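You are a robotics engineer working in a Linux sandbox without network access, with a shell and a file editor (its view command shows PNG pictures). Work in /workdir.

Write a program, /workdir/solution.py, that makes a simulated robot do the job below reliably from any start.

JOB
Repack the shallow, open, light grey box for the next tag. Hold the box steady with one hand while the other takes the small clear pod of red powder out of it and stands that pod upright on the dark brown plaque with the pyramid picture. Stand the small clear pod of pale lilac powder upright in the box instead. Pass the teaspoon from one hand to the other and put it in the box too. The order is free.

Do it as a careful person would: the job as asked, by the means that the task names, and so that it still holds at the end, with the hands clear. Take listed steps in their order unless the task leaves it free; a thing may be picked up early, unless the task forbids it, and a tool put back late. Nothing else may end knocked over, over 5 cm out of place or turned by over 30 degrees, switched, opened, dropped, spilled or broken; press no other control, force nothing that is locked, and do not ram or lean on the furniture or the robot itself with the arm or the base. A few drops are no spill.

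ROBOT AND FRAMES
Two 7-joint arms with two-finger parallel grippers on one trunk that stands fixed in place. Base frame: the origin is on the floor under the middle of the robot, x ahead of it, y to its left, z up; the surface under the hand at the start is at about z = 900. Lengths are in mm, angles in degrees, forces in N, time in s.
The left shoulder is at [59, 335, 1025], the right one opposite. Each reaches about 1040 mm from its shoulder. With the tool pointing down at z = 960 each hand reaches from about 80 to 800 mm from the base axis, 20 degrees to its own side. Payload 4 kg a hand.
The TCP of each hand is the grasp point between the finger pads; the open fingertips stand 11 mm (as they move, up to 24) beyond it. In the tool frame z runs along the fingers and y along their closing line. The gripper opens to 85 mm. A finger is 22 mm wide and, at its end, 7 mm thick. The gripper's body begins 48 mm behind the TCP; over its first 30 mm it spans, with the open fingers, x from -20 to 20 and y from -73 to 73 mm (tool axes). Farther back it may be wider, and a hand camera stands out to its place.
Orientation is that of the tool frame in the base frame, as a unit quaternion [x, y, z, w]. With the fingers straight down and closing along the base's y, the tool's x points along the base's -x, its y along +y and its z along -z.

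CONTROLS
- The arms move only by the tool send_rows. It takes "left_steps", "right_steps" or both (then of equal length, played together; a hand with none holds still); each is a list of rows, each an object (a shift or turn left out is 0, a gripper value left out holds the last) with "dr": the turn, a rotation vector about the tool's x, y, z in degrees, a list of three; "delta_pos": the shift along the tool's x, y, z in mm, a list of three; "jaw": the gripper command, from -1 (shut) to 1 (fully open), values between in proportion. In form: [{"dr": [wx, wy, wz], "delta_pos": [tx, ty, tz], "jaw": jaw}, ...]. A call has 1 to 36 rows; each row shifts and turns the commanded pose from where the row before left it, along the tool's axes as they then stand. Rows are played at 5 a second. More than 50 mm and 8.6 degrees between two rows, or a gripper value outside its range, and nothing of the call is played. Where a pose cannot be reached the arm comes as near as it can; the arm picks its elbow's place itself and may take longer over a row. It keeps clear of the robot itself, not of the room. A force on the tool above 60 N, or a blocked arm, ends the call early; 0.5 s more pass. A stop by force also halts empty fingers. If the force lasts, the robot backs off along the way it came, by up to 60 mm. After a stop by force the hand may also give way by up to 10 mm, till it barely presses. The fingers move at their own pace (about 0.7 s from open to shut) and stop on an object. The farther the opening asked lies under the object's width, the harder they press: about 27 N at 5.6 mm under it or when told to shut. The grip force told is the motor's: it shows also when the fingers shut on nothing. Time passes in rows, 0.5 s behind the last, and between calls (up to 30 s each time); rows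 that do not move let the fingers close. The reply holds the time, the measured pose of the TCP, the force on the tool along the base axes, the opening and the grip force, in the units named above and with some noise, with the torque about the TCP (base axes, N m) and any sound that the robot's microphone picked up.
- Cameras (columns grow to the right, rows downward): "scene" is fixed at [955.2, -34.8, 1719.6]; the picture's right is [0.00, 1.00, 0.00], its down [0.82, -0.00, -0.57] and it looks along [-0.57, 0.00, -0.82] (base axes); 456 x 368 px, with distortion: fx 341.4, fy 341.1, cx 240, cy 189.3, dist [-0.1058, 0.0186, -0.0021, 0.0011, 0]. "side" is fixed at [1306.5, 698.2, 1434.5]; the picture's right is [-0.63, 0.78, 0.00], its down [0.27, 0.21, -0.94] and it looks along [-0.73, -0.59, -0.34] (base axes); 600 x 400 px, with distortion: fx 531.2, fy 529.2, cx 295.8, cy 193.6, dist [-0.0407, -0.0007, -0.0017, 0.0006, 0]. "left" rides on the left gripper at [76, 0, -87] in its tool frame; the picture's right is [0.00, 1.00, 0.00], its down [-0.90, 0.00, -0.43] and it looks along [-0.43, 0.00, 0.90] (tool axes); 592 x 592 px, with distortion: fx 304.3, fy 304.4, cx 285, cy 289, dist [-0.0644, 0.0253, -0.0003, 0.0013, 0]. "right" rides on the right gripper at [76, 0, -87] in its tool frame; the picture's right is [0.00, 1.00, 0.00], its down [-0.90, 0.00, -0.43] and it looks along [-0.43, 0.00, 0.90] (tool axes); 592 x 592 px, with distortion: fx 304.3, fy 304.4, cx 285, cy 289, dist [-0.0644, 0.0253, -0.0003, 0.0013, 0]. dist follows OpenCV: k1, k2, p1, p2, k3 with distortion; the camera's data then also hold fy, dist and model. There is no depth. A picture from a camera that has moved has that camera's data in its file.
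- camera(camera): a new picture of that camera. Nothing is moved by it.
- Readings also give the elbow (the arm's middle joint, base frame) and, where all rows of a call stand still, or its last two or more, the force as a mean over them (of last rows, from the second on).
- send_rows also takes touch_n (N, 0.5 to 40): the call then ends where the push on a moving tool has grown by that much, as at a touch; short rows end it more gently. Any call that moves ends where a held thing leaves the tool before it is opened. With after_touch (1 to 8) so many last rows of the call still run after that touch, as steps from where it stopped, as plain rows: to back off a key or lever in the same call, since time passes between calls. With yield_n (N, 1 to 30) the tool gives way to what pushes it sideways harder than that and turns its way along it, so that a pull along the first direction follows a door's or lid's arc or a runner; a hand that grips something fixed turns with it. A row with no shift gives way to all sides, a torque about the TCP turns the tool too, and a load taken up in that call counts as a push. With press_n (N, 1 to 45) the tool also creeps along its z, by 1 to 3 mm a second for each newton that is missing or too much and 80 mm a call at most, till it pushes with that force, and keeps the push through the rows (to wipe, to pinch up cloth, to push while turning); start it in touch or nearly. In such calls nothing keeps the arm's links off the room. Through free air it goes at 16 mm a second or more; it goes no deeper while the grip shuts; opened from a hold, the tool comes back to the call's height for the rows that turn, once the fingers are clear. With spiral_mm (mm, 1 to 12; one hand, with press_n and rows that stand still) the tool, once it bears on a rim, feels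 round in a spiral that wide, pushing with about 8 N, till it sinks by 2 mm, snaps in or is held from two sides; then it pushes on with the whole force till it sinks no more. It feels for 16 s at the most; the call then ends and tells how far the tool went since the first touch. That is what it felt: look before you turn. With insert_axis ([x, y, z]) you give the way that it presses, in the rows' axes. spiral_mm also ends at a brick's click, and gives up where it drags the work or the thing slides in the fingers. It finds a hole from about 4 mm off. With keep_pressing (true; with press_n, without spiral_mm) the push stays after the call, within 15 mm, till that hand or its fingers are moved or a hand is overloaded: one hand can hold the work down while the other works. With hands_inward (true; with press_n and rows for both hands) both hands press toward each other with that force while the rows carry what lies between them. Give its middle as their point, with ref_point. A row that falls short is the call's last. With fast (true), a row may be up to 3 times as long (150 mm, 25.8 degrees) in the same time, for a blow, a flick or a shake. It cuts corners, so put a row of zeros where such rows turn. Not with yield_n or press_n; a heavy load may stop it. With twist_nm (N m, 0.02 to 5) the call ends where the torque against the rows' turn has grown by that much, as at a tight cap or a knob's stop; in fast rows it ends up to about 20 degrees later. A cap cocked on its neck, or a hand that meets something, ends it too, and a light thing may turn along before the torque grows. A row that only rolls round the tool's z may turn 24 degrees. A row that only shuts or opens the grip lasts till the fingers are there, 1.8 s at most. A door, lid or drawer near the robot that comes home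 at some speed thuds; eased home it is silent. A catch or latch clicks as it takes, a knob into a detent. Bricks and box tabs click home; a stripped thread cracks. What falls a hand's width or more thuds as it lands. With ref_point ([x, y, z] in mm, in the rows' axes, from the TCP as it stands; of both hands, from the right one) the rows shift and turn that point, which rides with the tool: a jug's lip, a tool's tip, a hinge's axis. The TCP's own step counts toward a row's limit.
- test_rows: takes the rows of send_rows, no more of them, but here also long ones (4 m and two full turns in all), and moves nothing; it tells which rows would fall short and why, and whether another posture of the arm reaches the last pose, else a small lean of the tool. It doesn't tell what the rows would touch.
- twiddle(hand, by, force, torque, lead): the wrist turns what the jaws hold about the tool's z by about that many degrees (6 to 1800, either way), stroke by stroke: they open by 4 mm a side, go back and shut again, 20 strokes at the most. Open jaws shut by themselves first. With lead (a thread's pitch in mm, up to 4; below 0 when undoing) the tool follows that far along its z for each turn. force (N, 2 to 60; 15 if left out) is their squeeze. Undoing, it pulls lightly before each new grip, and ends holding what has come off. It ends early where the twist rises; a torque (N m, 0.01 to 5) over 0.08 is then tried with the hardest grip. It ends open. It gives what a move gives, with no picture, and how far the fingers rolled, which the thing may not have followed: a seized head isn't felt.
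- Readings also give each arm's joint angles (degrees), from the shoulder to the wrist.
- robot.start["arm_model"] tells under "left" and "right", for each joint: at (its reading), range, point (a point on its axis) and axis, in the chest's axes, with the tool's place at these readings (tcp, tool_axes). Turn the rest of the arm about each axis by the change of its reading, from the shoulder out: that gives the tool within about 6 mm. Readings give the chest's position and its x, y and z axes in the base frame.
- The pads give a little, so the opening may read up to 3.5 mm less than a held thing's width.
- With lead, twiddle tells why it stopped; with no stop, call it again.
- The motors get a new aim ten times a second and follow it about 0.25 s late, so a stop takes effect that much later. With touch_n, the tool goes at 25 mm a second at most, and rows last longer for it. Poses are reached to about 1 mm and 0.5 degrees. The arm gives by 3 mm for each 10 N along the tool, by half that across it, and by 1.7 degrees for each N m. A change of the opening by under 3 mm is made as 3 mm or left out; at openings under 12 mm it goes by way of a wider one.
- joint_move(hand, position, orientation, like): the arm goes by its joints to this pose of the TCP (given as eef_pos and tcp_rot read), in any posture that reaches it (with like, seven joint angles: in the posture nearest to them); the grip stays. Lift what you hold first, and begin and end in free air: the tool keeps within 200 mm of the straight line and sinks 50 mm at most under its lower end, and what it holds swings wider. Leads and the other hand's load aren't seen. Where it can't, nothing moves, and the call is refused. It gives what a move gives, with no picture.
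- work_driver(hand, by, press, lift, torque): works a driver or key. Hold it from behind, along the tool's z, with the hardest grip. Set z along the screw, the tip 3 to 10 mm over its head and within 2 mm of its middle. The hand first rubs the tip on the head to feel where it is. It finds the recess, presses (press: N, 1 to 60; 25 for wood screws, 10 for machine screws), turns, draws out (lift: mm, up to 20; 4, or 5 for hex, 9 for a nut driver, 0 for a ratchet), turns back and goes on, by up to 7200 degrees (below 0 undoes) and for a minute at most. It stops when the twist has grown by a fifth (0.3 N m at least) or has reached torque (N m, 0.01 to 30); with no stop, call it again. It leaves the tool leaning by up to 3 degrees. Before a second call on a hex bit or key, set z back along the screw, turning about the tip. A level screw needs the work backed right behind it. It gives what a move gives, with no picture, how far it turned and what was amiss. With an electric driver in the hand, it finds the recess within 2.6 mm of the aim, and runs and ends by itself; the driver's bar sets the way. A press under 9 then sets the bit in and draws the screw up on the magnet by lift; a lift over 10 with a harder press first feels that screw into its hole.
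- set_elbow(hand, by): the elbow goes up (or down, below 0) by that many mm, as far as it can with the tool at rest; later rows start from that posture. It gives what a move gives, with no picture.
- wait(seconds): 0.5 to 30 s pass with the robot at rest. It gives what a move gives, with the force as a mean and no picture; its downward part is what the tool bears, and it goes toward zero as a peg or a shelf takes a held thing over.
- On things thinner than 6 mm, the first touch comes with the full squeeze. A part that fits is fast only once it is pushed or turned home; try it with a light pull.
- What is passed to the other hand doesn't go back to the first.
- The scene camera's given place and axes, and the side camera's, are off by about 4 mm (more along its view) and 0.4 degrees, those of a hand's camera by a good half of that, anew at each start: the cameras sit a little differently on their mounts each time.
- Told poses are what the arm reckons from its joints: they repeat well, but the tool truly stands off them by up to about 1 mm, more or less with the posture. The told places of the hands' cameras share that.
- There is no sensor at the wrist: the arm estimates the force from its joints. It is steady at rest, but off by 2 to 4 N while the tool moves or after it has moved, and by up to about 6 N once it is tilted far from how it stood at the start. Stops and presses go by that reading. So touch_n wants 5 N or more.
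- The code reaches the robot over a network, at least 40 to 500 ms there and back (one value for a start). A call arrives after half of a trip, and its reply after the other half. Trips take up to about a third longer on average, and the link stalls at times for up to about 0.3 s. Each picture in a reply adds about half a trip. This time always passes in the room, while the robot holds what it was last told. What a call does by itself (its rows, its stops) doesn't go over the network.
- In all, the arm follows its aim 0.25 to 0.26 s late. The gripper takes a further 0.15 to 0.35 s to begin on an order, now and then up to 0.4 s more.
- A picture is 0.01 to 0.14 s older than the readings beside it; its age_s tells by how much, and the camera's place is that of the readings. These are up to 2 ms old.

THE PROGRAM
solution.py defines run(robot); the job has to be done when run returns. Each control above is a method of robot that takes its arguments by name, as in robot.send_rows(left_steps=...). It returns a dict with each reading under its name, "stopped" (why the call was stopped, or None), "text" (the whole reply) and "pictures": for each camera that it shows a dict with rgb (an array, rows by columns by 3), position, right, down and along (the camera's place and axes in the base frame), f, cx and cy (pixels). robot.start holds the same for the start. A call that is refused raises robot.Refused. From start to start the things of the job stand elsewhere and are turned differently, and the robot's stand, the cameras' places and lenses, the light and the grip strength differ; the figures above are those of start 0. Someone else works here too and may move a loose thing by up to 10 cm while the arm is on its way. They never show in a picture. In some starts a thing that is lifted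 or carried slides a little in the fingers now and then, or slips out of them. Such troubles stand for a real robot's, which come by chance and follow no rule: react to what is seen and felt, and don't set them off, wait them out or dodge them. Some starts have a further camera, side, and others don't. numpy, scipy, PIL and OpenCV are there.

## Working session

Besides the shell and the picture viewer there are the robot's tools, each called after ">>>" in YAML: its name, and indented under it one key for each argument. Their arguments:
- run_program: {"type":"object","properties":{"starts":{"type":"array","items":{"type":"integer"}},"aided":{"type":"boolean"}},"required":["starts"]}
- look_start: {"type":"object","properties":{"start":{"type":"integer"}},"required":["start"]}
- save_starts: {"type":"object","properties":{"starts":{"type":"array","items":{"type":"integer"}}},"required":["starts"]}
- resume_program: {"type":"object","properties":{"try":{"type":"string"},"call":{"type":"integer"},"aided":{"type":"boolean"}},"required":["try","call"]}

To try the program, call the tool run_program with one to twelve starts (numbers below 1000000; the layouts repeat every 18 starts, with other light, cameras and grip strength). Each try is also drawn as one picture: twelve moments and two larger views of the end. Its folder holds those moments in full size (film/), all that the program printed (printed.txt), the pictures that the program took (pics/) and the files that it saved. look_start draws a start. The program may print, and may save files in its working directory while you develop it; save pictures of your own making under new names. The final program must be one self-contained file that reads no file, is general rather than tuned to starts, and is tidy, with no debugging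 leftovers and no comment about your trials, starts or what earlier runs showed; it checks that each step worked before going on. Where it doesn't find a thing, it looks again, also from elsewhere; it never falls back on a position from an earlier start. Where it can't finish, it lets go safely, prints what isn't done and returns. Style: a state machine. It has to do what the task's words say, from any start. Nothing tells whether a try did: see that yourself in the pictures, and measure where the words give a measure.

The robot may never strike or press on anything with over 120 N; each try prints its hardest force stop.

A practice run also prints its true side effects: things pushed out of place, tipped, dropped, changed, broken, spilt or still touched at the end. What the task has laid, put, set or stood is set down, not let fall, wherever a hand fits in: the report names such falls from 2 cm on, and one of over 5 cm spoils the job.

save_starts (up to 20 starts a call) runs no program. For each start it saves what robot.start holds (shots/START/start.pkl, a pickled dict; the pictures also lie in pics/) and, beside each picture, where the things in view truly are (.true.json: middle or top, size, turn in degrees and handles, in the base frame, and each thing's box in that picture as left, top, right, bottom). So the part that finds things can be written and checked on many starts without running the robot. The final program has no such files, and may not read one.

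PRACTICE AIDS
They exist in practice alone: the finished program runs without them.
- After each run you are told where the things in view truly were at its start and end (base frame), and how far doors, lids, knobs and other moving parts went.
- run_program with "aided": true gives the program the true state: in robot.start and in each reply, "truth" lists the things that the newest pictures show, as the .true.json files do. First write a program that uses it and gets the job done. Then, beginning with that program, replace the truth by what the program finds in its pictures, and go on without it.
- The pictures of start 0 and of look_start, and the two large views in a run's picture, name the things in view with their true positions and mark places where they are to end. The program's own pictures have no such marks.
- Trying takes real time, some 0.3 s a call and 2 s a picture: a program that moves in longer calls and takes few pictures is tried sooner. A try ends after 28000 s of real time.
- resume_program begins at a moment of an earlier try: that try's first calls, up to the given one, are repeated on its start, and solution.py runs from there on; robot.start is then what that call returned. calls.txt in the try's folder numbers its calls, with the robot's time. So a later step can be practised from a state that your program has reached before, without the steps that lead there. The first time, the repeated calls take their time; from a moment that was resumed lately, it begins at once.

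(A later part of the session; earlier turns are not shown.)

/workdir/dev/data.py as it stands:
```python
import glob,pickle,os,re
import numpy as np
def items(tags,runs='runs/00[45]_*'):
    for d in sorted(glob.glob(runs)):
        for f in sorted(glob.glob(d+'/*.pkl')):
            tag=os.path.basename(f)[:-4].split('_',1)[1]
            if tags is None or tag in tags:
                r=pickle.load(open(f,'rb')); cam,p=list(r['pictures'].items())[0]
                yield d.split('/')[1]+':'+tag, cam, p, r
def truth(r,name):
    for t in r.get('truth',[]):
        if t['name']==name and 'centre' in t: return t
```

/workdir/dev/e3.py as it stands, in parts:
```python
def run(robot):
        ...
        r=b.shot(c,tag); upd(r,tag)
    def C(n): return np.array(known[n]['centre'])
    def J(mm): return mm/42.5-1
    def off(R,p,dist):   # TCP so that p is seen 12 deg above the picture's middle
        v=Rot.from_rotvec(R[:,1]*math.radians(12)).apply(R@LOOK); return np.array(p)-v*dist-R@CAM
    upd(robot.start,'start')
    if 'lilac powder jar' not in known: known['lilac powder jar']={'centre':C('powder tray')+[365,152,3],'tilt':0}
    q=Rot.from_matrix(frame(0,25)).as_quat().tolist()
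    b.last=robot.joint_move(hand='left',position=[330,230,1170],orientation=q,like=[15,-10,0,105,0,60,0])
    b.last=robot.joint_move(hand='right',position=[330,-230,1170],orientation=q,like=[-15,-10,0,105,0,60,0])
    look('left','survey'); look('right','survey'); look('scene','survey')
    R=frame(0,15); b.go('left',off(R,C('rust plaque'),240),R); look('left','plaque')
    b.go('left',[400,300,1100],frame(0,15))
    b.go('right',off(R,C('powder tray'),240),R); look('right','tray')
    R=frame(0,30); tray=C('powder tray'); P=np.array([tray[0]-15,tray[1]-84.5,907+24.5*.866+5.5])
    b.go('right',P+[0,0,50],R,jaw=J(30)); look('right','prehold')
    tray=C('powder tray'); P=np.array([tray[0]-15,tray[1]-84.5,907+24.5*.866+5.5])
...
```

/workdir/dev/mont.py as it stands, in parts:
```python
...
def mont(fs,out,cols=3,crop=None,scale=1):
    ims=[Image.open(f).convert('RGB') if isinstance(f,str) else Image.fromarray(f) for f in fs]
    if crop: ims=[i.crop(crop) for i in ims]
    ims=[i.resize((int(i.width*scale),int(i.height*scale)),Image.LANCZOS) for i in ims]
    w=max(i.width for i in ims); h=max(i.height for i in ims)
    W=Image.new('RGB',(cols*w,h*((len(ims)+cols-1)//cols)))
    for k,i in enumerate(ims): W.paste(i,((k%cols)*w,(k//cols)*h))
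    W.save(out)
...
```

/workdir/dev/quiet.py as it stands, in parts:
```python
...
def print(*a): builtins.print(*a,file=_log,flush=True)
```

View /workdir/pics/m.png

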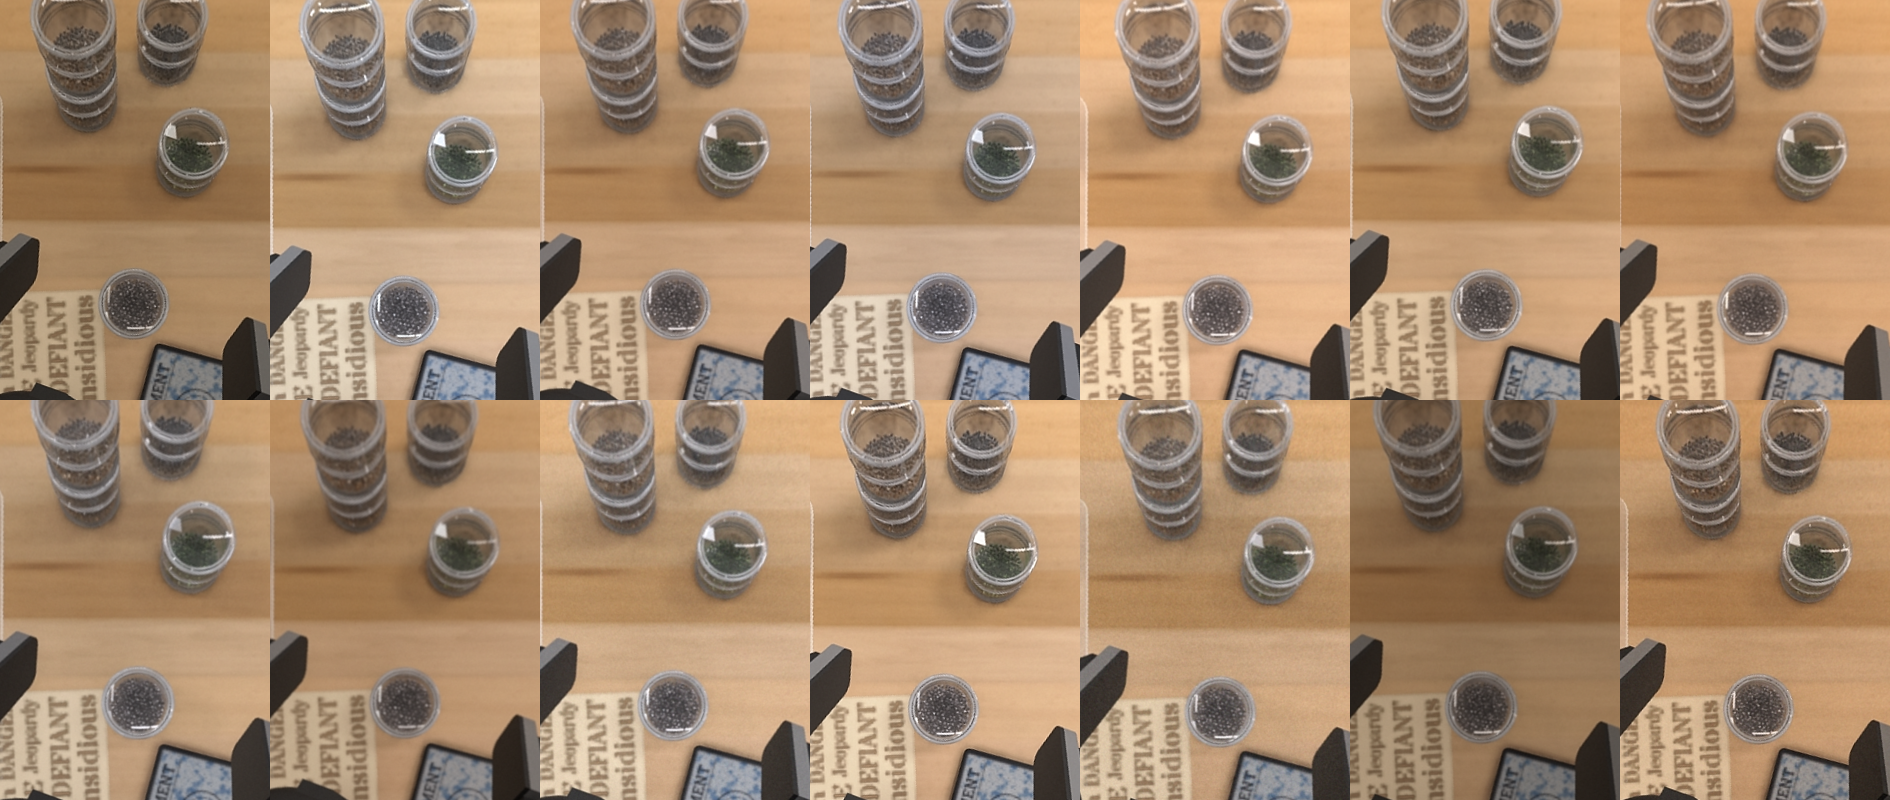

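```bash
cd /workdir; mkdir -p src; cat > src/vision.py <<'E'
import math
from collections import namedtuple

import cv2
import numpy as np
from scipy.spatial.transform import Rotation

TABLE = 900.0
UP = np.array([0.0, 0.0, 1.0])
CAMERA_AT = np.array([76.0, 0.0, -87.0])


def heading(degrees):
    return np.array([math.cos(math.radians(degrees)), math.sin(math.radians(degrees)), 0.0])


def bearing(vector):
    return math.degrees(math.atan2(vector[1], vector[0]))


def nearest_angle(angle, to, period=360.0):
    return angle + period * round((to - angle) / period)


def apart(a, b):
    return math.hypot(a[0] - b[0], a[1] - b[1])


def turned(yaw):
    return np.column_stack([heading(yaw), heading(yaw + 90), UP])


def fingertip(gap):
    """How far the fingertips stand beyond the TCP at an opening; they swing on an arc."""
    return math.sqrt(57.15 ** 2 - (gap / 2 - 5) ** 2) - 32.1


# ---------------------------------------------------------------- seeing

class View:
    """A picture with its camera, as colour channels measured against the table's wood."""

    def __init__(self, shot, tool=None):
        self.shot = shot
        self.eye = np.array(shot["position"], float)
        self.axes = np.array([shot["right"], shot["down"], shot["along"]], np.float32).T
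        rgb = cv2.GaussianBlur(np.asarray(shot["rgb"], np.float32), (0, 0), 0.6) + 4
        red, green, blue = np.log(rgb).transpose(2, 0, 1)
        colour = np.dstack([red - blue, (red + blue) / 2 - green, np.log(rgb.mean(2))])
        self.hidden = self._own_gripper(*tool) if tool else np.zeros(rgb.shape[:2], bool)
        warm, self.purple, light = (colour - self._wood(colour)).transpose(2, 0, 1)
        self.warm, self.light = warm, light
        grey = np.clip(-warm / 0.36 - 0.25, 0, 1)
        self.channels = {
            "grey": grey,
            "pale": grey * np.clip(light / 0.3 + 2.7, 0, 1),
            "dark": np.clip(-light / 0.6 - 0.5, 0, 1),
            "dim": np.clip(-light / 0.5 - 0.15, 0, 1),
        }
        tint = np.clip(-warm / 0.25 - 0.2, 0, 1)
        odd = np.maximum(self._against_ground(-warm) / 0.2, np.abs(self._against_ground(light)) / 0.3)
        self.channels["metal"] = tint * np.clip(odd - 0.2, 0, 1)
        self.blurred = {}

    def _wood(self, colour):
        grid = np.mgrid[150:1000:8, -600:600:8, TABLE:TABLE + 1].reshape(3, -1).T
        seen = np.stack([self._read(np.where(self.hidden, np.nan, c), grid[:, None])[:, 0]
                         for c in colour.transpose(2, 0, 1)], 1)
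        seen = seen[np.isfinite(seen).all(1) & (seen[:, 2] > 4.0)]
        if len(seen) < 20:
            seen = colour.reshape(-1, 3)
        return np.median(seen[seen[:, 0] >= np.percentile(seen[:, 0], 80) - 0.17], 0)

    def _against_ground(self, channel):
        span = 65.0 * self.shot["f"] / max(self.eye[2] - TABLE, 100.0)
        small = np.clip(channel[::3, ::3] * 80 + 160, 0, 255).astype(np.uint8)
        ground = cv2.medianBlur(small, int(span / 6) * 2 + 3).astype(np.float32)
        return channel - cv2.resize((ground - 160) / 80, channel.shape[::-1])

    def _own_gripper(self, position, axes, gap):
        """The pixels that the camera's own hand may cover."""
        mask = np.zeros(self.shot["rgb"].shape[:2], np.uint8)
        inner, tip = gap / 2 - 1.5, fingertip(gap) + 3
        blocks = [(-14, 14, inner, inner + 13, -20, tip), (-17, 17, inner, inner + 30, -45, -8),
                  (-20, 20, inner, 78, -70, -22), (-40, 40, -45, 45, -90, -66)]
        for side in (1, -1):
            for x0, x1, y0, y1, z0, z1 in blocks:
                corners = [(x, side * y, z) for x in (x0, x1) for y in (y0, y1) for z in (z0, z1)]
                pixels = np.stack(self.project(position + np.array(corners) @ axes.T), 1)
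                cv2.fillConvexPoly(mask, cv2.convexHull(pixels.round().astype(np.int32)), 1)
        return mask > 0

    def project(self, points):
        shot = self.shot
        local = (points - self.eye).astype(np.float32) @ self.axes
        depth = np.maximum(local[..., 2], 1e-3)
        x, y = local[..., 0] / depth, local[..., 1] / depth
        k1, k2, p1, p2, k3 = (float(k) for k in shot.get("dist", [0] * 5))
        r = np.minimum(x * x + y * y, 2.0)
        gain = 1 + r * (k1 + r * (k2 + r * k3))
        u = shot["cx"] + shot["f"] * (x * gain + 2 * p1 * x * y + p2 * (r + 2 * x * x))
        v = shot["cy"] + shot.get("fy", shot["f"]) * (y * gain + p1 * (r + 2 * y * y) + 2 * p2 * x * y)
        return np.clip(u, -2000, 3000), np.clip(v, -2000, 3000)

    def _read(self, image, points):
        u, v = self.project(points)
        return cv2.remap(image.astype(np.float32, copy=False), u.astype(np.float32), v.astype(np.float32),
                         cv2.INTER_LINEAR, borderMode=cv2.BORDER_CONSTANT, borderValue=math.nan)

    def read(self, name, points, blur=0.0):
        """A channel at a 2-D array of points, blurred by so many mm; NaN where they are not seen."""
        if (name, blur) not in self.blurred:
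            image = self.channels[name]
            if blur:
                image = cv2.GaussianBlur(image, (0, 0), blur * self.shot["f"] / (self.eye[2] - TABLE + 30))
            self.blurred[name, blur] = np.where(self.hidden, np.nan, image).astype(np.float32)
        return self._read(self.blurred[name, blur], points)


Probe = namedtuple("Probe", "weight channel inside outside")
Found = namedtuple("Found", "at yaw score seen")


def outline(length, width, corner, count):
    """Points round a rounded rectangle, evenly spaced, and their outward normals."""
    angle = (np.arange(360) + 0.5) * math.pi / 180
    normal = np.column_stack([np.cos(angle), np.sin(angle)])
    ring = np.sign(normal) * [length / 2 - corner, width / 2 - corner] + corner * normal
    ring, normal = np.vstack([ring, ring[:1]]), np.vstack([normal, normal[:1]])
    way = np.append(0, np.cumsum(np.linalg.norm(np.diff(ring, axis=0), axis=1)))
    marks = (np.arange(count) + 0.5) * way[-1] / count
    return [np.column_stack([np.interp(marks, way, a[:, 0]), np.interp(marks, way, a[:, 1]), np.zeros(count)])
            for a in (ring, normal)]


def silhouette(weight, channel, ring, eye, low, high, offsets, taper=0.0):
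    """A probe across the edge that an upright body between two heights shows to the camera."""
    points, normals = ring
    slant = ((eye - points) * normals).sum(1) / max(eye[2] - high, 30.0)
    edge = points + high * UP + normals * np.maximum(slant * (high - low) - taper, 0)[:, None]
    reach = normals * np.resize(offsets, len(points))[:, None]
    return Probe(weight, channel, edge - reach, edge + reach)


def patch(length, width, z, count, middle=(0, 0)):
    turn = np.arange(count) * 2.39996
    radius = np.sqrt((np.arange(count) + 0.5) / count) / 2
    return np.column_stack([middle[0] + length * radius * np.cos(turn),
                            middle[1] + width * radius * np.sin(turn), np.full(count, float(z))])


class Box:
    """The light grey box; its x runs along its length."""
    LENGTH, WIDTH, HEIGHT, FLOOR = 170.0, 115.0, 22.0, 4.0
    step, yaw_step, period, enough = 8.0, 10.0, 180.0, 0.62
    RIM = outline(LENGTH, WIDTH, 12, 151)

    @classmethod
    def probes(cls, eye):
        return [silhouette(0.8, "pale", cls.RIM, eye, 0, cls.HEIGHT, [1.5, 4, 8], taper=4),
                Probe(0.2, "pale", patch(150, 95, cls.FLOOR, 30), None)]


class Plaque:
    """The dark plaque with its raised picture."""
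    TOP = 14.0
    step, yaw_step, period, enough = 8.0, 10.0, 180.0, 0.6
    RIM, FRAME = outline(140, 123, 5, 121), outline(122, 100, 5, 40)[0] + 7 * UP
    PICTURE = outline(78, 56, 10, 40)[0] + TOP * UP

    @classmethod
    def probes(cls, eye):
        return [silhouette(0.65, "dark", cls.RIM, eye, 0, 7, [1.5, 4, 8]),
                Probe(0.35, "dark", cls.FRAME, cls.PICTURE)]


class Pod:
    """A clear pod standing upright: a grey lid ring over a disc of powder."""
    WIDTH, HEIGHT = 43.0, 31.0
    step, yaw_step, period, enough = 3.0, 360.0, 360.0, 0.5
    LID, POWDER = outline(WIDTH, WIDTH, WIDTH / 2, 46), outline(35, 35, 17.5, 46)
    CORE = patch(22, 22, 10, 40)

    @classmethod
    def probes(cls, eye):
        return [silhouette(0.5, "dim", cls.POWDER, eye, 2, 12, [2, 4, 6]),
                silhouette(0.5, "grey", cls.LID, eye, 0, cls.HEIGHT, [1, 2, 3], taper=1),
                Probe(0.3, "dim", cls.CORE, None)]


class Spoon:
    """The teaspoon lying bowl up; its x points from the handle to the bowl."""
    step, yaw_step, period, enough = 4.0, 6.0, 360.0, 0.45
    ALONG = [-68, -50, -40, -20, 0, 10, 20]
    RISE = [2, 1.5, 2.5, 6.5, 10.5, 12, 12]
    HALF_WIDTH = [4, 4.2, 4, 3.3, 2.5, 2.2, 2.2]

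    @classmethod
    def build(cls):
        along = np.linspace(-64, 16, 46)
        side = np.resize([1, -1], len(along))
        half = np.interp(along, cls.ALONG, cls.HALF_WIDTH)
        rise = np.interp(along, cls.ALONG, cls.RISE)
        handle = Probe(0.55, "metal", np.column_stack([along, side * half * 0.4, rise]),
                       np.column_stack([along, side * (half + np.resize([2, 4, 7], len(along))), rise]))
        turn = np.radians(np.linspace(-150, 150, 46))
        normal = np.column_stack([np.cos(turn), np.sin(turn), 0 * turn])
        rim = [46, 0, 8.5] + normal * [23, 14, 0] - 3 * normal[:, :1] * UP
        reach = normal * np.resize([2, 4, 7], len(turn))[:, None]
        bowl = Probe(0.38, "metal", rim - reach, rim + reach)
        ends = np.array([[2.0, 0, 0], [4, 0, 0], [7, 0, 0]])
        end = Probe(0.07, "metal", [-68, 0, 2] + ends, [-68, 0, 2] - ends)
        return [handle, bowl, end]

    @classmethod
    def probes(cls, eye):
        return cls.build()


def match(view, thing, places, yaw, blur=0.0, thin=1):
    """How well the thing fits at each place, and how much of it could be seen there."""
    turn = turned(yaw)
    total, weights, seen = 0.0, 0.0, 0.0
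    probes = thing.probes((view.eye - places.mean(0)) @ turn)
    for weight, channel, inside, outside in probes:
        value = view.read(channel, places[:, None] + inside[::thin] @ turn.T, blur)
        if outside is not None:
            value = value - view.read(channel, places[:, None] + outside[::thin] @ turn.T, blur)
        valid = np.isfinite(value)
        total = total + weight * np.where(valid, value, 0).mean(1)
        seen = seen + weight * valid.mean(1)
        weights += weight
    seen = seen / weights
    return total / (0.1 + 0.9 * seen), seen


def refine(view, thing, at, yaw):
    step, turn = thing.step / 2, thing.yaw_step / 2 * (thing.yaw_step < 360)
    while step > 0.2:
        places = at + np.mgrid[-2:3, -2:3, 0:1].reshape(3, -1).T * step
        tries = [(angle, *match(view, thing, places, angle)) for angle in sorted({yaw - turn, yaw, yaw + turn})]
        yaw, scores, seen = max(tries, key=lambda t: t[1].max())
        best = scores.argmax()
        at, step, turn = places[best], step * 0.6, turn * 0.6
    return Found(at, yaw, float(scores[best]), float(seen[best]))


def candidates(view, thing, middle, reach, yaws=None, count=5):
    """The best fits of the thing within reach (x, y) of a place, best first."""
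    rx, ry = np.broadcast_to(reach, 2)
    places = np.mgrid[-rx:rx + 0.1:thing.step, -ry:ry + 0.1:thing.step, 0:1].reshape(3, -1).T + middle
    yaws = np.arange(0, thing.period, thing.yaw_step) if yaws is None else np.asarray(yaws)
    tiles = np.unique(np.floor(places[:, :2] / (40 * thing.step)), axis=0, return_inverse=True)[1].ravel()
    scores = np.zeros((len(yaws), len(places)))
    for tile in np.unique(tiles):
        for row, yaw in enumerate(yaws):
            scores[row, tiles == tile] = match(view, thing, places[tiles == tile], yaw, thing.step / 2, 5)[0]
    best, found = scores.max(0), []
    while len(found) < count and best.max() > thing.enough / 4:
        i = best.argmax()
        found.append(refine(view, thing, places[i], float(yaws[scores[:, i].argmax()])))
        best[np.linalg.norm(places - places[i], axis=1) < 4 * thing.step] = 0
    return sorted(found, key=lambda f: -f.score)
E
cat > dev/ev.py <<'E'
import sys,time; sys.path[:0]=['dev','src']
from data import *; from vision import *
def view(cam,p,r):
    tool=None
    if cam in('left','right'): tool=(np.array(r[cam+'_eef_pos']),Rotation.from_quat(r[cam+'_tcp_rot']).as_matrix(),r[cam+'_finger_gap'])
    return View(p,tool)
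K={'box':(Box,'powder tray',0),'plaque':(Plaque,'rust plaque',90),'red':(Pod,'red powder jar',0),'lilac':(Pod,'lilac powder jar',0),'spoon':(Spoon,'teaspoon',0)}
def ev(kind,tags,reach=110,runs='runs/00[45]_*',verbose=False):
    thing,name,dy=K[kind]
    for tag in tags:
        E=[];t0=time.time()
        for n,cam,p,r in items([tag],runs):
            t=truth(r,name)
            if not t: continue
            v=view(cam,p,r); at=np.array(t['centre'][:2]+[t['foot_top_z'][0]],float)
            if kind=='spoon': at[2]=t['centre'][2]-7
            F=candidates(v,thing,at+[1.3,2.1,0],reach)
            good=[f for f in F if apart(f.at,at)<15]; bad=[f for f in F if apart(f.at,at)>=15]
            if not good: print('  MISS',n,[(f.at.round(),round(f.score,2)) for f in F[:2]]); continue
            f=good[0]; e=f.at-at; ey=nearest_angle(f.yaw-t['yaw']-dy,0,thing.period) if thing is not Pod else 0
            E.append([e[0],e[1],ey,f.score,f.seen,bad[0].score if bad else 0])
            if verbose: print('  ',n,np.round(E[-1],2))
        E=np.array(E)
        if len(E): print(f'{kind:6s} {tag:8s} n={len(E)} mean',E[:,:3].mean(0).round(1),'sd',E[:,:3].std(0).round(1),'max',np.abs(E[:,:3]).max(0).round(1),f'score {E[:,3].min():.2f}..{E[:,3].max():.2f} seen {E[:,4].min():.2f} rival {E[:,5].max():.2f}  {(time.time()-t0)/len(E):.1f}s')
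if __name__=='__main__':
    a=sys.argv[1]
    if 'b' in a: ev('box',['survey'],300); ev('box',['tray','prehold','hold','red','redat','lilover','lildone','spin','end'])
    if 'q' in a: ev('plaque',['survey'],300); ev('plaque',['plaque','redover','reddone'])
    if 'p' in a: ev('red',['survey','tray','red','redat','redup','redover','reddone']); ev('lilac',['survey','lilfar','lil','lilat','lilup','lilover','lildone','end'])
    if 's' in a: ev('spoon',['survey'],200); ev('spoon',['sp','spover','spat','spup','end'])
E
(python3 dev/ev.py bq > /tmp/a.txt 2>&1 &  python3 dev/ev.py ps > /tmp/b.txt 2>&1; wait); cat /tmp/a.txt /tmp/b.txt
```

```text
box    survey   n=42 mean [-1.9 -1.1 -0.3] sd [4.1 2.8 0.5] max [13.8  6.4  1.8] score 0.68..0.97 seen 0.44 rival 0.66  0.3s
box    tray     n=14 mean [ 0.4 -0.8 -0.1] sd [1.4 1.4 0.1] max [3.3 3.1 0.4] score 0.88..0.98 seen 1.00 rival 0.59  0.1s
box    prehold  n=14 mean [ 0.1 -0.5  0.3] sd [1.4 1.5 0.3] max [2.4 3.9 0.8] score 0.85..0.90 seen 0.57 rival 0.72  0.1s
box    hold     n=14 mean [-0.6 -0.6  0.3] sd [1.3 1.3 0.4] max [2.3 2.9 1.1] score 0.79..0.84 seen 0.36 rival 0.73  0.1s
box    red      n=14 mean [ 0.6 -0.9  0.4] sd [1.9 1.5 0.6] max [3.7 3.9 1.7] score 0.75..0.80 seen 0.80 rival 0.51  0.1s
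box    redat    n=14 mean [ 0.7 -0.7 -0.3] sd [1.6 2.3 0.5] max [3.3 4.8 1.6] score 0.67..0.78 seen 0.65 rival 0.71  0.1s
box    lilover  n=14 mean [-0.2  0.7 -0.3] sd [2.1 1.8 0.4] max [3.3 3.8 1.1] score 0.72..0.82 seen 0.30 rival 0.76  0.1s
  MISS 004_start19:lildone [(array([448., -95., 900.]), 0.75), (array([ 421., -124.,  900.]), 0.69)]
box    lildone  n=13 mean [ 0.7  0.6 -0.3] sd [2.  1.7 0.7] max [3.3 3.5 1.5] score 0.74..0.83 seen 0.33 rival 0.75  0.1s
box    spin     n=14 mean [-1.5 -3.9 -0.7] sd [1.6 2.5 0.6] max [3.5 7.3 1.6] score 0.74..0.86 seen 0.58 rival 0.62  0.1s
box    end      n=14 mean [-0.3  0.2 -0.1] sd [2.1 1.6 0.3] max [3.9 2.8 0.6] score 0.92..0.98 seen 1.00 rival 0.65  0.1s
  MISS 004_start21:survey [(array([163., -23., 900.]), 0.1)]
  MISS 004_start23:survey [(array([761.,  84., 900.]), 0.31)]
  MISS 005_start29:survey [(array([765.,  35., 900.]), 0.28)]
plaque survey   n=39 mean [-1.6 -0.1 -2.2] sd [ 4.3  3.1 24.7] max [11.6  8.6 89.6] score 0.54..0.94 seen 0.15 rival 0.63  0.4s
plaque plaque   n=14 mean [-0.4  0.5  0.1] sd [2.1 1.8 0.4] max [4.3 3.2 0.8] score 0.88..0.95 seen 1.00 rival 0.39  0.2s
plaque redover  n=14 mean [ 0.5 -0.4  0.1] sd [2.1 1.6 0.7] max [4.2 4.6 1.4] score 0.79..0.90 seen 0.59 rival 0.53  0.1s
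plaque reddone  n=14 mean [ 0.5 -1.1  0. ] sd [1.8 1.6 0.4] max [2.9 4.8 0.6] score 0.85..0.93 seen 0.79 rival 0.54  0.1s
  MISS 004_start19:survey [(array([472.,  -9., 904.]), 0.41), (array([417.,  -9., 904.]), 0.39)]
  MISS 004_start20:survey [(array([472.,  -9., 904.]), 0.33), (array([452.,  -8., 904.]), 0.33)]
  MISS 004_start21:survey [(array([471.,  -7., 904.]), 0.36), (array([451.,  -7., 904.]), 0.36)]
  MISS 004_start21:survey [(array([472., -12., 904.]), 0.38), (array([427., -13., 904.]), 0.38)]
  MISS 004_start22:survey [(array([425., -63., 904.]), 0.4), (array([404., -63., 904.]), 0.4)]
  MISS 004_start22:survey [(array([429., -64., 904.]), 0.35), (array([414., -62., 904.]), 0.35)]
  MISS 005_start25:survey [(array([427., -59., 904.]), 0.38), (array([399., -58., 904.]), 0.37)]
  MISS 005_start25:survey [(array([414., -60., 904.]), 0.38), (array([426., -60., 904.]), 0.37)]
  MISS 005_start27:survey [(array([474.,  -9., 904.]), 0.39), (array([459.,  -8., 904.]), 0.38)]
  MISS 005_start28:survey [(array([421.,  -7., 904.]), 0.32), (array([401.,  -8., 904.]), 0.32)]
  MISS 005_start29:survey [(array([469., -10., 904.]), 0.35), (array([421.,  -9., 904.]), 0.34)]
  MISS 005_start29:survey [(array([437., -10., 904.]), 0.43), (array([447.,  -9., 904.]), 0.42)]
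  MISS 005_start32:survey [(array([428., -10., 904.]), 0.34), (array([472., -13., 904.]), 0.34)]
  MISS 005_start32:survey [(array([456.,  -9., 904.]), 0.37), (array([461.,  -9., 904.]), 0.37)]
red    survey   n=28 mean [2.5 3.4 0. ] sd [4.8 4.2 0. ] max [11.4 10.4  0. ] score 0.29..0.70 seen 0.86 rival 0.45  0.1s
red    tray     n=14 mean [0.6 0.3 0. ] sd [1.4 1.4 0. ] max [3.8 3.1 0. ] score 0.76..0.78 seen 1.00 rival 0.47  0.0s
red    red      n=14 mean [0.6 0.2 0. ] sd [1.8 1.8 0. ] max [3.5 3.1 0. ] score 0.74..0.77 seen 1.00 rival 0.57  0.0s
red    redat    n=14 mean [0.4 0.9 0. ] sd [1.9 2.1 0. ] max [3.5 4.6 0. ] score 0.67..0.73 seen 0.96 rival 0.62  0.0s
red    redup    n=14 mean [0.4 1.1 0. ] sd [1.7 2.3 0. ] max [3.5 4.8 0. ] score 0.67..0.75 seen 0.69 rival 0.65  0.0s
red    redover  n=14 mean [ 0.7 -0.1  0. ] sd [1.9 1.7 0. ] max [3.9 3.5 0. ] score 0.88..0.97 seen 0.69 rival 0.69  0.0s
red    reddone  n=14 mean [ 0.7 -0.9  0. ] sd [1.7 1.4 0. ] max [3.2 4.1 0. ] score 1.08..1.15 seen 1.00 rival 0.63  0.0s
  MISS 004_start18:survey [(array([661.,  41., 900.]), 0.21), (array([709.,  42., 900.]), 0.2)]
  MISS 004_start18:survey [(array([685., -29., 900.]), 0.22), (array([698., -33., 900.]), 0.22)]
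  MISS 004_start19:survey [(array([707.,  35., 900.]), 0.24), (array([707.,  50., 900.]), 0.21)]
  MISS 004_start19:survey [(array([712.,  27., 900.]), 0.41), (array([709.,  -5., 900.]), 0.39)]
  MISS 004_start20:survey [(array([709.,  35., 900.]), 0.21), (array([713.,  46., 900.]), 0.18)]
  MISS 004_start20:survey [(array([710.,  27., 900.]), 0.39), (array([710.,  22., 900.]), 0.35)]
  MISS 004_start21:survey [(array([710.,  43., 900.]), 0.26), (array([707.,  52., 900.]), 0.23)]
  MISS 004_start21:survey [(array([710.,  27., 900.]), 0.35), (array([710.,  25., 900.]), 0.34)]
  MISS 004_start22:survey [(array([650.,  -8., 900.]), 0.22), (array([709., -13., 900.]), 0.21)]
  MISS 004_start22:survey [(array([662., -20., 900.]), 0.27), (array([682., -77., 900.]), 0.23)]
  MISS 004_start23:survey [(array([712.,  80., 900.]), 0.28), (array([710.,  68., 900.]), 0.25)]
  MISS 004_start23:survey [(array([707.,  74., 900.]), 0.37), (array([706.,  72., 900.]), 0.36)]
  MISS 005_start25:survey [(array([650.,  -5., 900.]), 0.21), (array([708.,  -9., 900.]), 0.19)]
  MISS 005_start25:survey [(array([666., -21., 900.]), 0.27), (array([687., -78., 900.]), 0.25)]
  MISS 005_start26:survey []
  MISS 005_start26:survey []
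  MISS 005_start27:survey [(array([711.,  35., 900.]), 0.19), (array([710.,  52., 900.]), 0.16)]
  MISS 005_start27:survey [(array([705.,  21., 900.]), 0.38), (array([706.,  19., 900.]), 0.35)]
  MISS 005_start28:survey [(array([661.,  40., 900.]), 0.18), (array([702.,  44., 900.]), 0.17)]
  MISS 005_start28:survey [(array([658.,  24., 900.]), 0.3), (array([684., -29., 900.]), 0.25)]
  MISS 005_start28:survey [(array([862.,  -4., 900.]), 0.42), (array([862.,   4., 900.]), 0.4)]
  MISS 005_start29:survey [(array([702.,  48., 900.]), 0.19), (array([723.,  44., 900.]), 0.14)]
  MISS 005_start29:survey [(array([712.,  25., 900.]), 0.35), (array([711.,  27., 900.]), 0.35)]
  MISS 005_start30:survey []
  MISS 005_start30:survey []
  MISS 005_start31:survey [(array([700.,  -9., 900.]), 0.26), (array([684.,  -5., 900.]), 0.26)]
  MISS 005_start31:survey [(array([675., -77., 900.]), 0.26), (array([694., -80., 900.]), 0.22)]
  MISS 005_start32:survey [(array([706.,  33., 900.]), 0.25), (array([706.,  47., 900.]), 0.21)]
  MISS 005_start32:survey [(array([709.,  30., 900.]), 0.34), (array([703., -15., 900.]), 0.26)]
lilac  survey   n=13 mean [-4.  -2.7  0. ] sd [5.3 3.4 0. ] max [12.1  9.2  0. ] score 0.31..0.63 seen 1.00 rival 0.98  0.1s
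lilac  lilfar   n=14 mean [-1.8  1.6  0. ] sd [3.  1.8 0. ] max [6.9 4.3 0. ] score 0.50..0.63 seen 1.00 rival 0.55  0.0s
lilac  lil      n=14 mean [0.2 0.2 0. ] sd [1.8 1.7 0. ] max [2.8 3.1 0. ] score 1.03..1.13 seen 1.00 rival 0.67  0.0s
lilac  lilat    n=14 mean [-0.1  0.7  0. ] sd [1.9 1.6 0. ] max [3.1 2.8 0. ] score 1.01..1.12 seen 1.00 rival 0.65  0.1s
lilac  lilup    n=14 mean [0.4 0.5 0. ] sd [1.9 1.6 0. ] max [3.2 3.1 0. ] score 0.93..1.03 seen 0.69 rival 0.49  0.0s
lilac  lilover  n=14 mean [ 1.5 -0.2  0. ] sd [1.7 1.1 0. ] max [3.9 2.5 0. ] score 0.73..0.84 seen 0.69 rival 0.48  0.0s
lilac  lildone  n=14 mean [ 0.6 -0.4  0. ] sd [1.7 1.8 0. ] max [3.3 3.8 0. ] score 0.69..0.74 seen 1.00 rival 0.59  0.0s
lilac  end      n=14 mean [-0.2 -0.4  0. ] sd [2.8 1.8 0. ] max [6.4 4.4 0. ] score 0.57..0.63 seen 1.00 rival 0.49  0.0s
  MISS 004_start19:survey [(array([ 500., -144.,  900.]), 0.48), (array([ 500., -106.,  900.]), 0.46)]
  MISS 004_start20:survey [(array([ 509., -201.,  900.]), 0.38), (array([ 502., -154.,  900.]), 0.37)]
  MISS 004_start21:survey [(array([ 524., -206.,  900.]), 0.41), (array([ 507., -213.,  900.]), 0.34)]
  MISS 004_start22:survey [(array([ 454., -185.,  900.]), 0.45), (array([ 454., -195.,  900.]), 0.42)]
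  MISS 004_start23:survey [(array([ 490., -195.,  900.]), 0.43), (array([ 506., -195.,  900.]), 0.43)]
  MISS 005_start25:survey [(array([ 412., -169.,  900.]), 0.48), (array([ 450., -159.,  900.]), 0.46)]
  MISS 005_start26:survey [(array([559., -96., 900.]), 0.37), (array([ 496., -158.,  900.]), 0.34)]
  MISS 005_start27:survey [(array([ 501., -179.,  900.]), 0.37), (array([ 528., -208.,  900.]), 0.37)]
  MISS 005_start28:survey [(array([ 450., -104.,  900.]), 0.41), (array([ 451., -150.,  900.]), 0.41)]
  MISS 005_start29:survey [(array([ 497., -107.,  900.]), 0.56), (array([ 496., -129.,  900.]), 0.55)]
  MISS 005_start29:survey [(array([ 384., -105.,  900.]), 0.44), (array([ 384., -110.,  900.]), 0.44)]
  MISS 005_start30:survey [(array([ 517., -122.,  900.]), 0.31), (array([ 481., -152.,  900.]), 0.29)]
  MISS 005_start31:survey [(array([ 410., -212.,  900.]), 0.38), (array([ 431., -205.,  900.]), 0.34)]
  MISS 005_start32:survey [(array([ 500., -152.,  900.]), 0.49), (array([500., -92., 900.]), 0.48)]
  MISS 005_start32:survey [(array([ 488., -289.,  900.]), 0.38), (array([ 424., -201.,  900.]), 0.36)]
spoon  survey   n=27 mean [-1.7 -1.4 -0. ] sd [4.7 3.7 1.1] max [12.7  9.4  3.8] score 0.34..0.97 seen 0.83 rival 0.75  2.3s
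spoon  sp       n=14 mean [ 0.5 -0.5  0.2] sd [1.8 1.4 0.5] max [3.7 3.9 1. ] score 0.97..1.00 seen 1.00 rival 0.66  0.5s
spoon  spover   n=14 mean [ 0.5 -0.3  0.1] sd [1.7 1.8 0.5] max [3.8 4.3 1. ] score 0.92..1.00 seen 0.99 rival 0.63  0.5s
spoon  spat     n=14 mean [ 0.7 -0.9  0.7] sd [2.3 2.2 2.6] max [5.1 7.3 9.9] score 0.69..0.99 seen 0.18 rival 0.75  0.5s
spoon  spup     n=14 mean [-0.9 -0.5 -0.5] sd [2.8 2.8 3.2] max [4.8 5.1 4.9] score 0.79..0.86 seen 0.34 rival 0.71  0.5s
  MISS 004_start18:end [(array([451., -87., 904.]), 0.51), (array([ 451., -131.,  904.]), 0.48)]
  MISS 004_start19:end [(array([439., -24., 904.]), 0.52), (array([462., -25., 904.]), 0.5)]
  MISS 004_start20:end [(array([ 501., -134.,  904.]), 0.5), (array([502., -88., 904.]), 0.5)]
  MISS 004_start21:end [(array([ 498., -133.,  904.]), 0.51), (array([499., -86., 904.]), 0.5)]
  MISS 004_start22:end [(array([ 451., -141.,  904.]), 0.57), (array([ 450., -185.,  904.]), 0.55)]
  MISS 004_start23:end [(array([503., -88., 904.]), 0.48), (array([503., -95., 904.]), 0.45)]
  MISS 005_start25:end [(array([393., -75., 904.]), 0.43), (array([ 342., -138.,  904.]), 0.42)]
  MISS 005_start27:end [(array([502., -87., 904.]), 0.58), (array([ 502., -132.,  904.]), 0.54)]
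  MISS 005_start28:end [(array([445., -82., 904.]), 0.51), (array([ 446., -126.,  904.]), 0.49)]
  MISS 005_start29:end [(array([497., -89., 904.]), 0.62), (array([ 497., -135.,  904.]), 0.59)]
  MISS 005_start30:end [(array([ 548., -138.,  904.]), 0.51), (array([548., -92., 904.]), 0.48)]
  MISS 005_start31:end [(array([ 453., -134.,  904.]), 0.48), (array([ 346., -136.,  904.]), 0.45)]
  MISS 005_start32:end [(array([497., -92., 904.]), 0.57), (array([ 497., -133.,  904.]), 0.52)]
spoon  end      n=1 mean [ 4.8 -3.4 -2.9] sd [0. 0. 0.] max [4.8 3.4 2.9] score 0.86..0.86 seen 0.45 rival 0.55  6.8s
```

```bash
cd /workdir; python3 - <<'E'
import sys; sys.path[:0]=['dev','src']
from ev import *; from mont import mont
ims=[]
def g(a): return np.dstack([(np.clip(a,0,1)*255).astype(np.uint8)]*3)
L=list(items(['survey'],'runs/005_start29'))+list(items(['end','spat'],'runs/005_start29'))
for n,cam,p,r in [L[0],L[1],L[4]]:
    v=view(cam,p,r); im=p['rgb'].copy(); im[v.hidden]=im[v.hidden]//2+np.array([0,0,100],np.uint8)
    ims+= [im,g(v.channels['metal']),g(v.channels['grey'])]
mont(ims,'pics/m.png',3,scale=.75)
ims=[]
for d in ('runs/005_start29','runs/005_start30'):
  n,cam,p,r=list(items(['survey'],d))[1]
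  v=view(cam,p,r); P=np.array(r[cam+'_eef_pos']); R=Rotation.from_quat(r[cam+'_tcp_rot']).as_matrix(); gap=r[cam+'_finger_gap']
  S=4; im=cv2.resize(p['rgb'][310:450,80:510],None,fx=S,fy=S,interpolation=cv2.INTER_CUBIC)
  for s in (1,-1):
    for pts in ([(11,0,-26),(11,0,11),(-11,0,11),(-11,0,-26)],[(11,0,11),(11,7,11),(11,7,-26)]):
        q=np.array([(x,s*(gap/2+y),z) for x,y,z in pts]); u,w=v.project(P+q@R.T)
        cv2.polylines(im,[np.column_stack([(u-80+.5)*S,(w-310+.5)*S]).astype(np.int32)],False,(0,255,0),1)
  ims.append(im)
mont(ims,'pics/m2.png',1,scale=.8)
E
```

```text
(no output)
```

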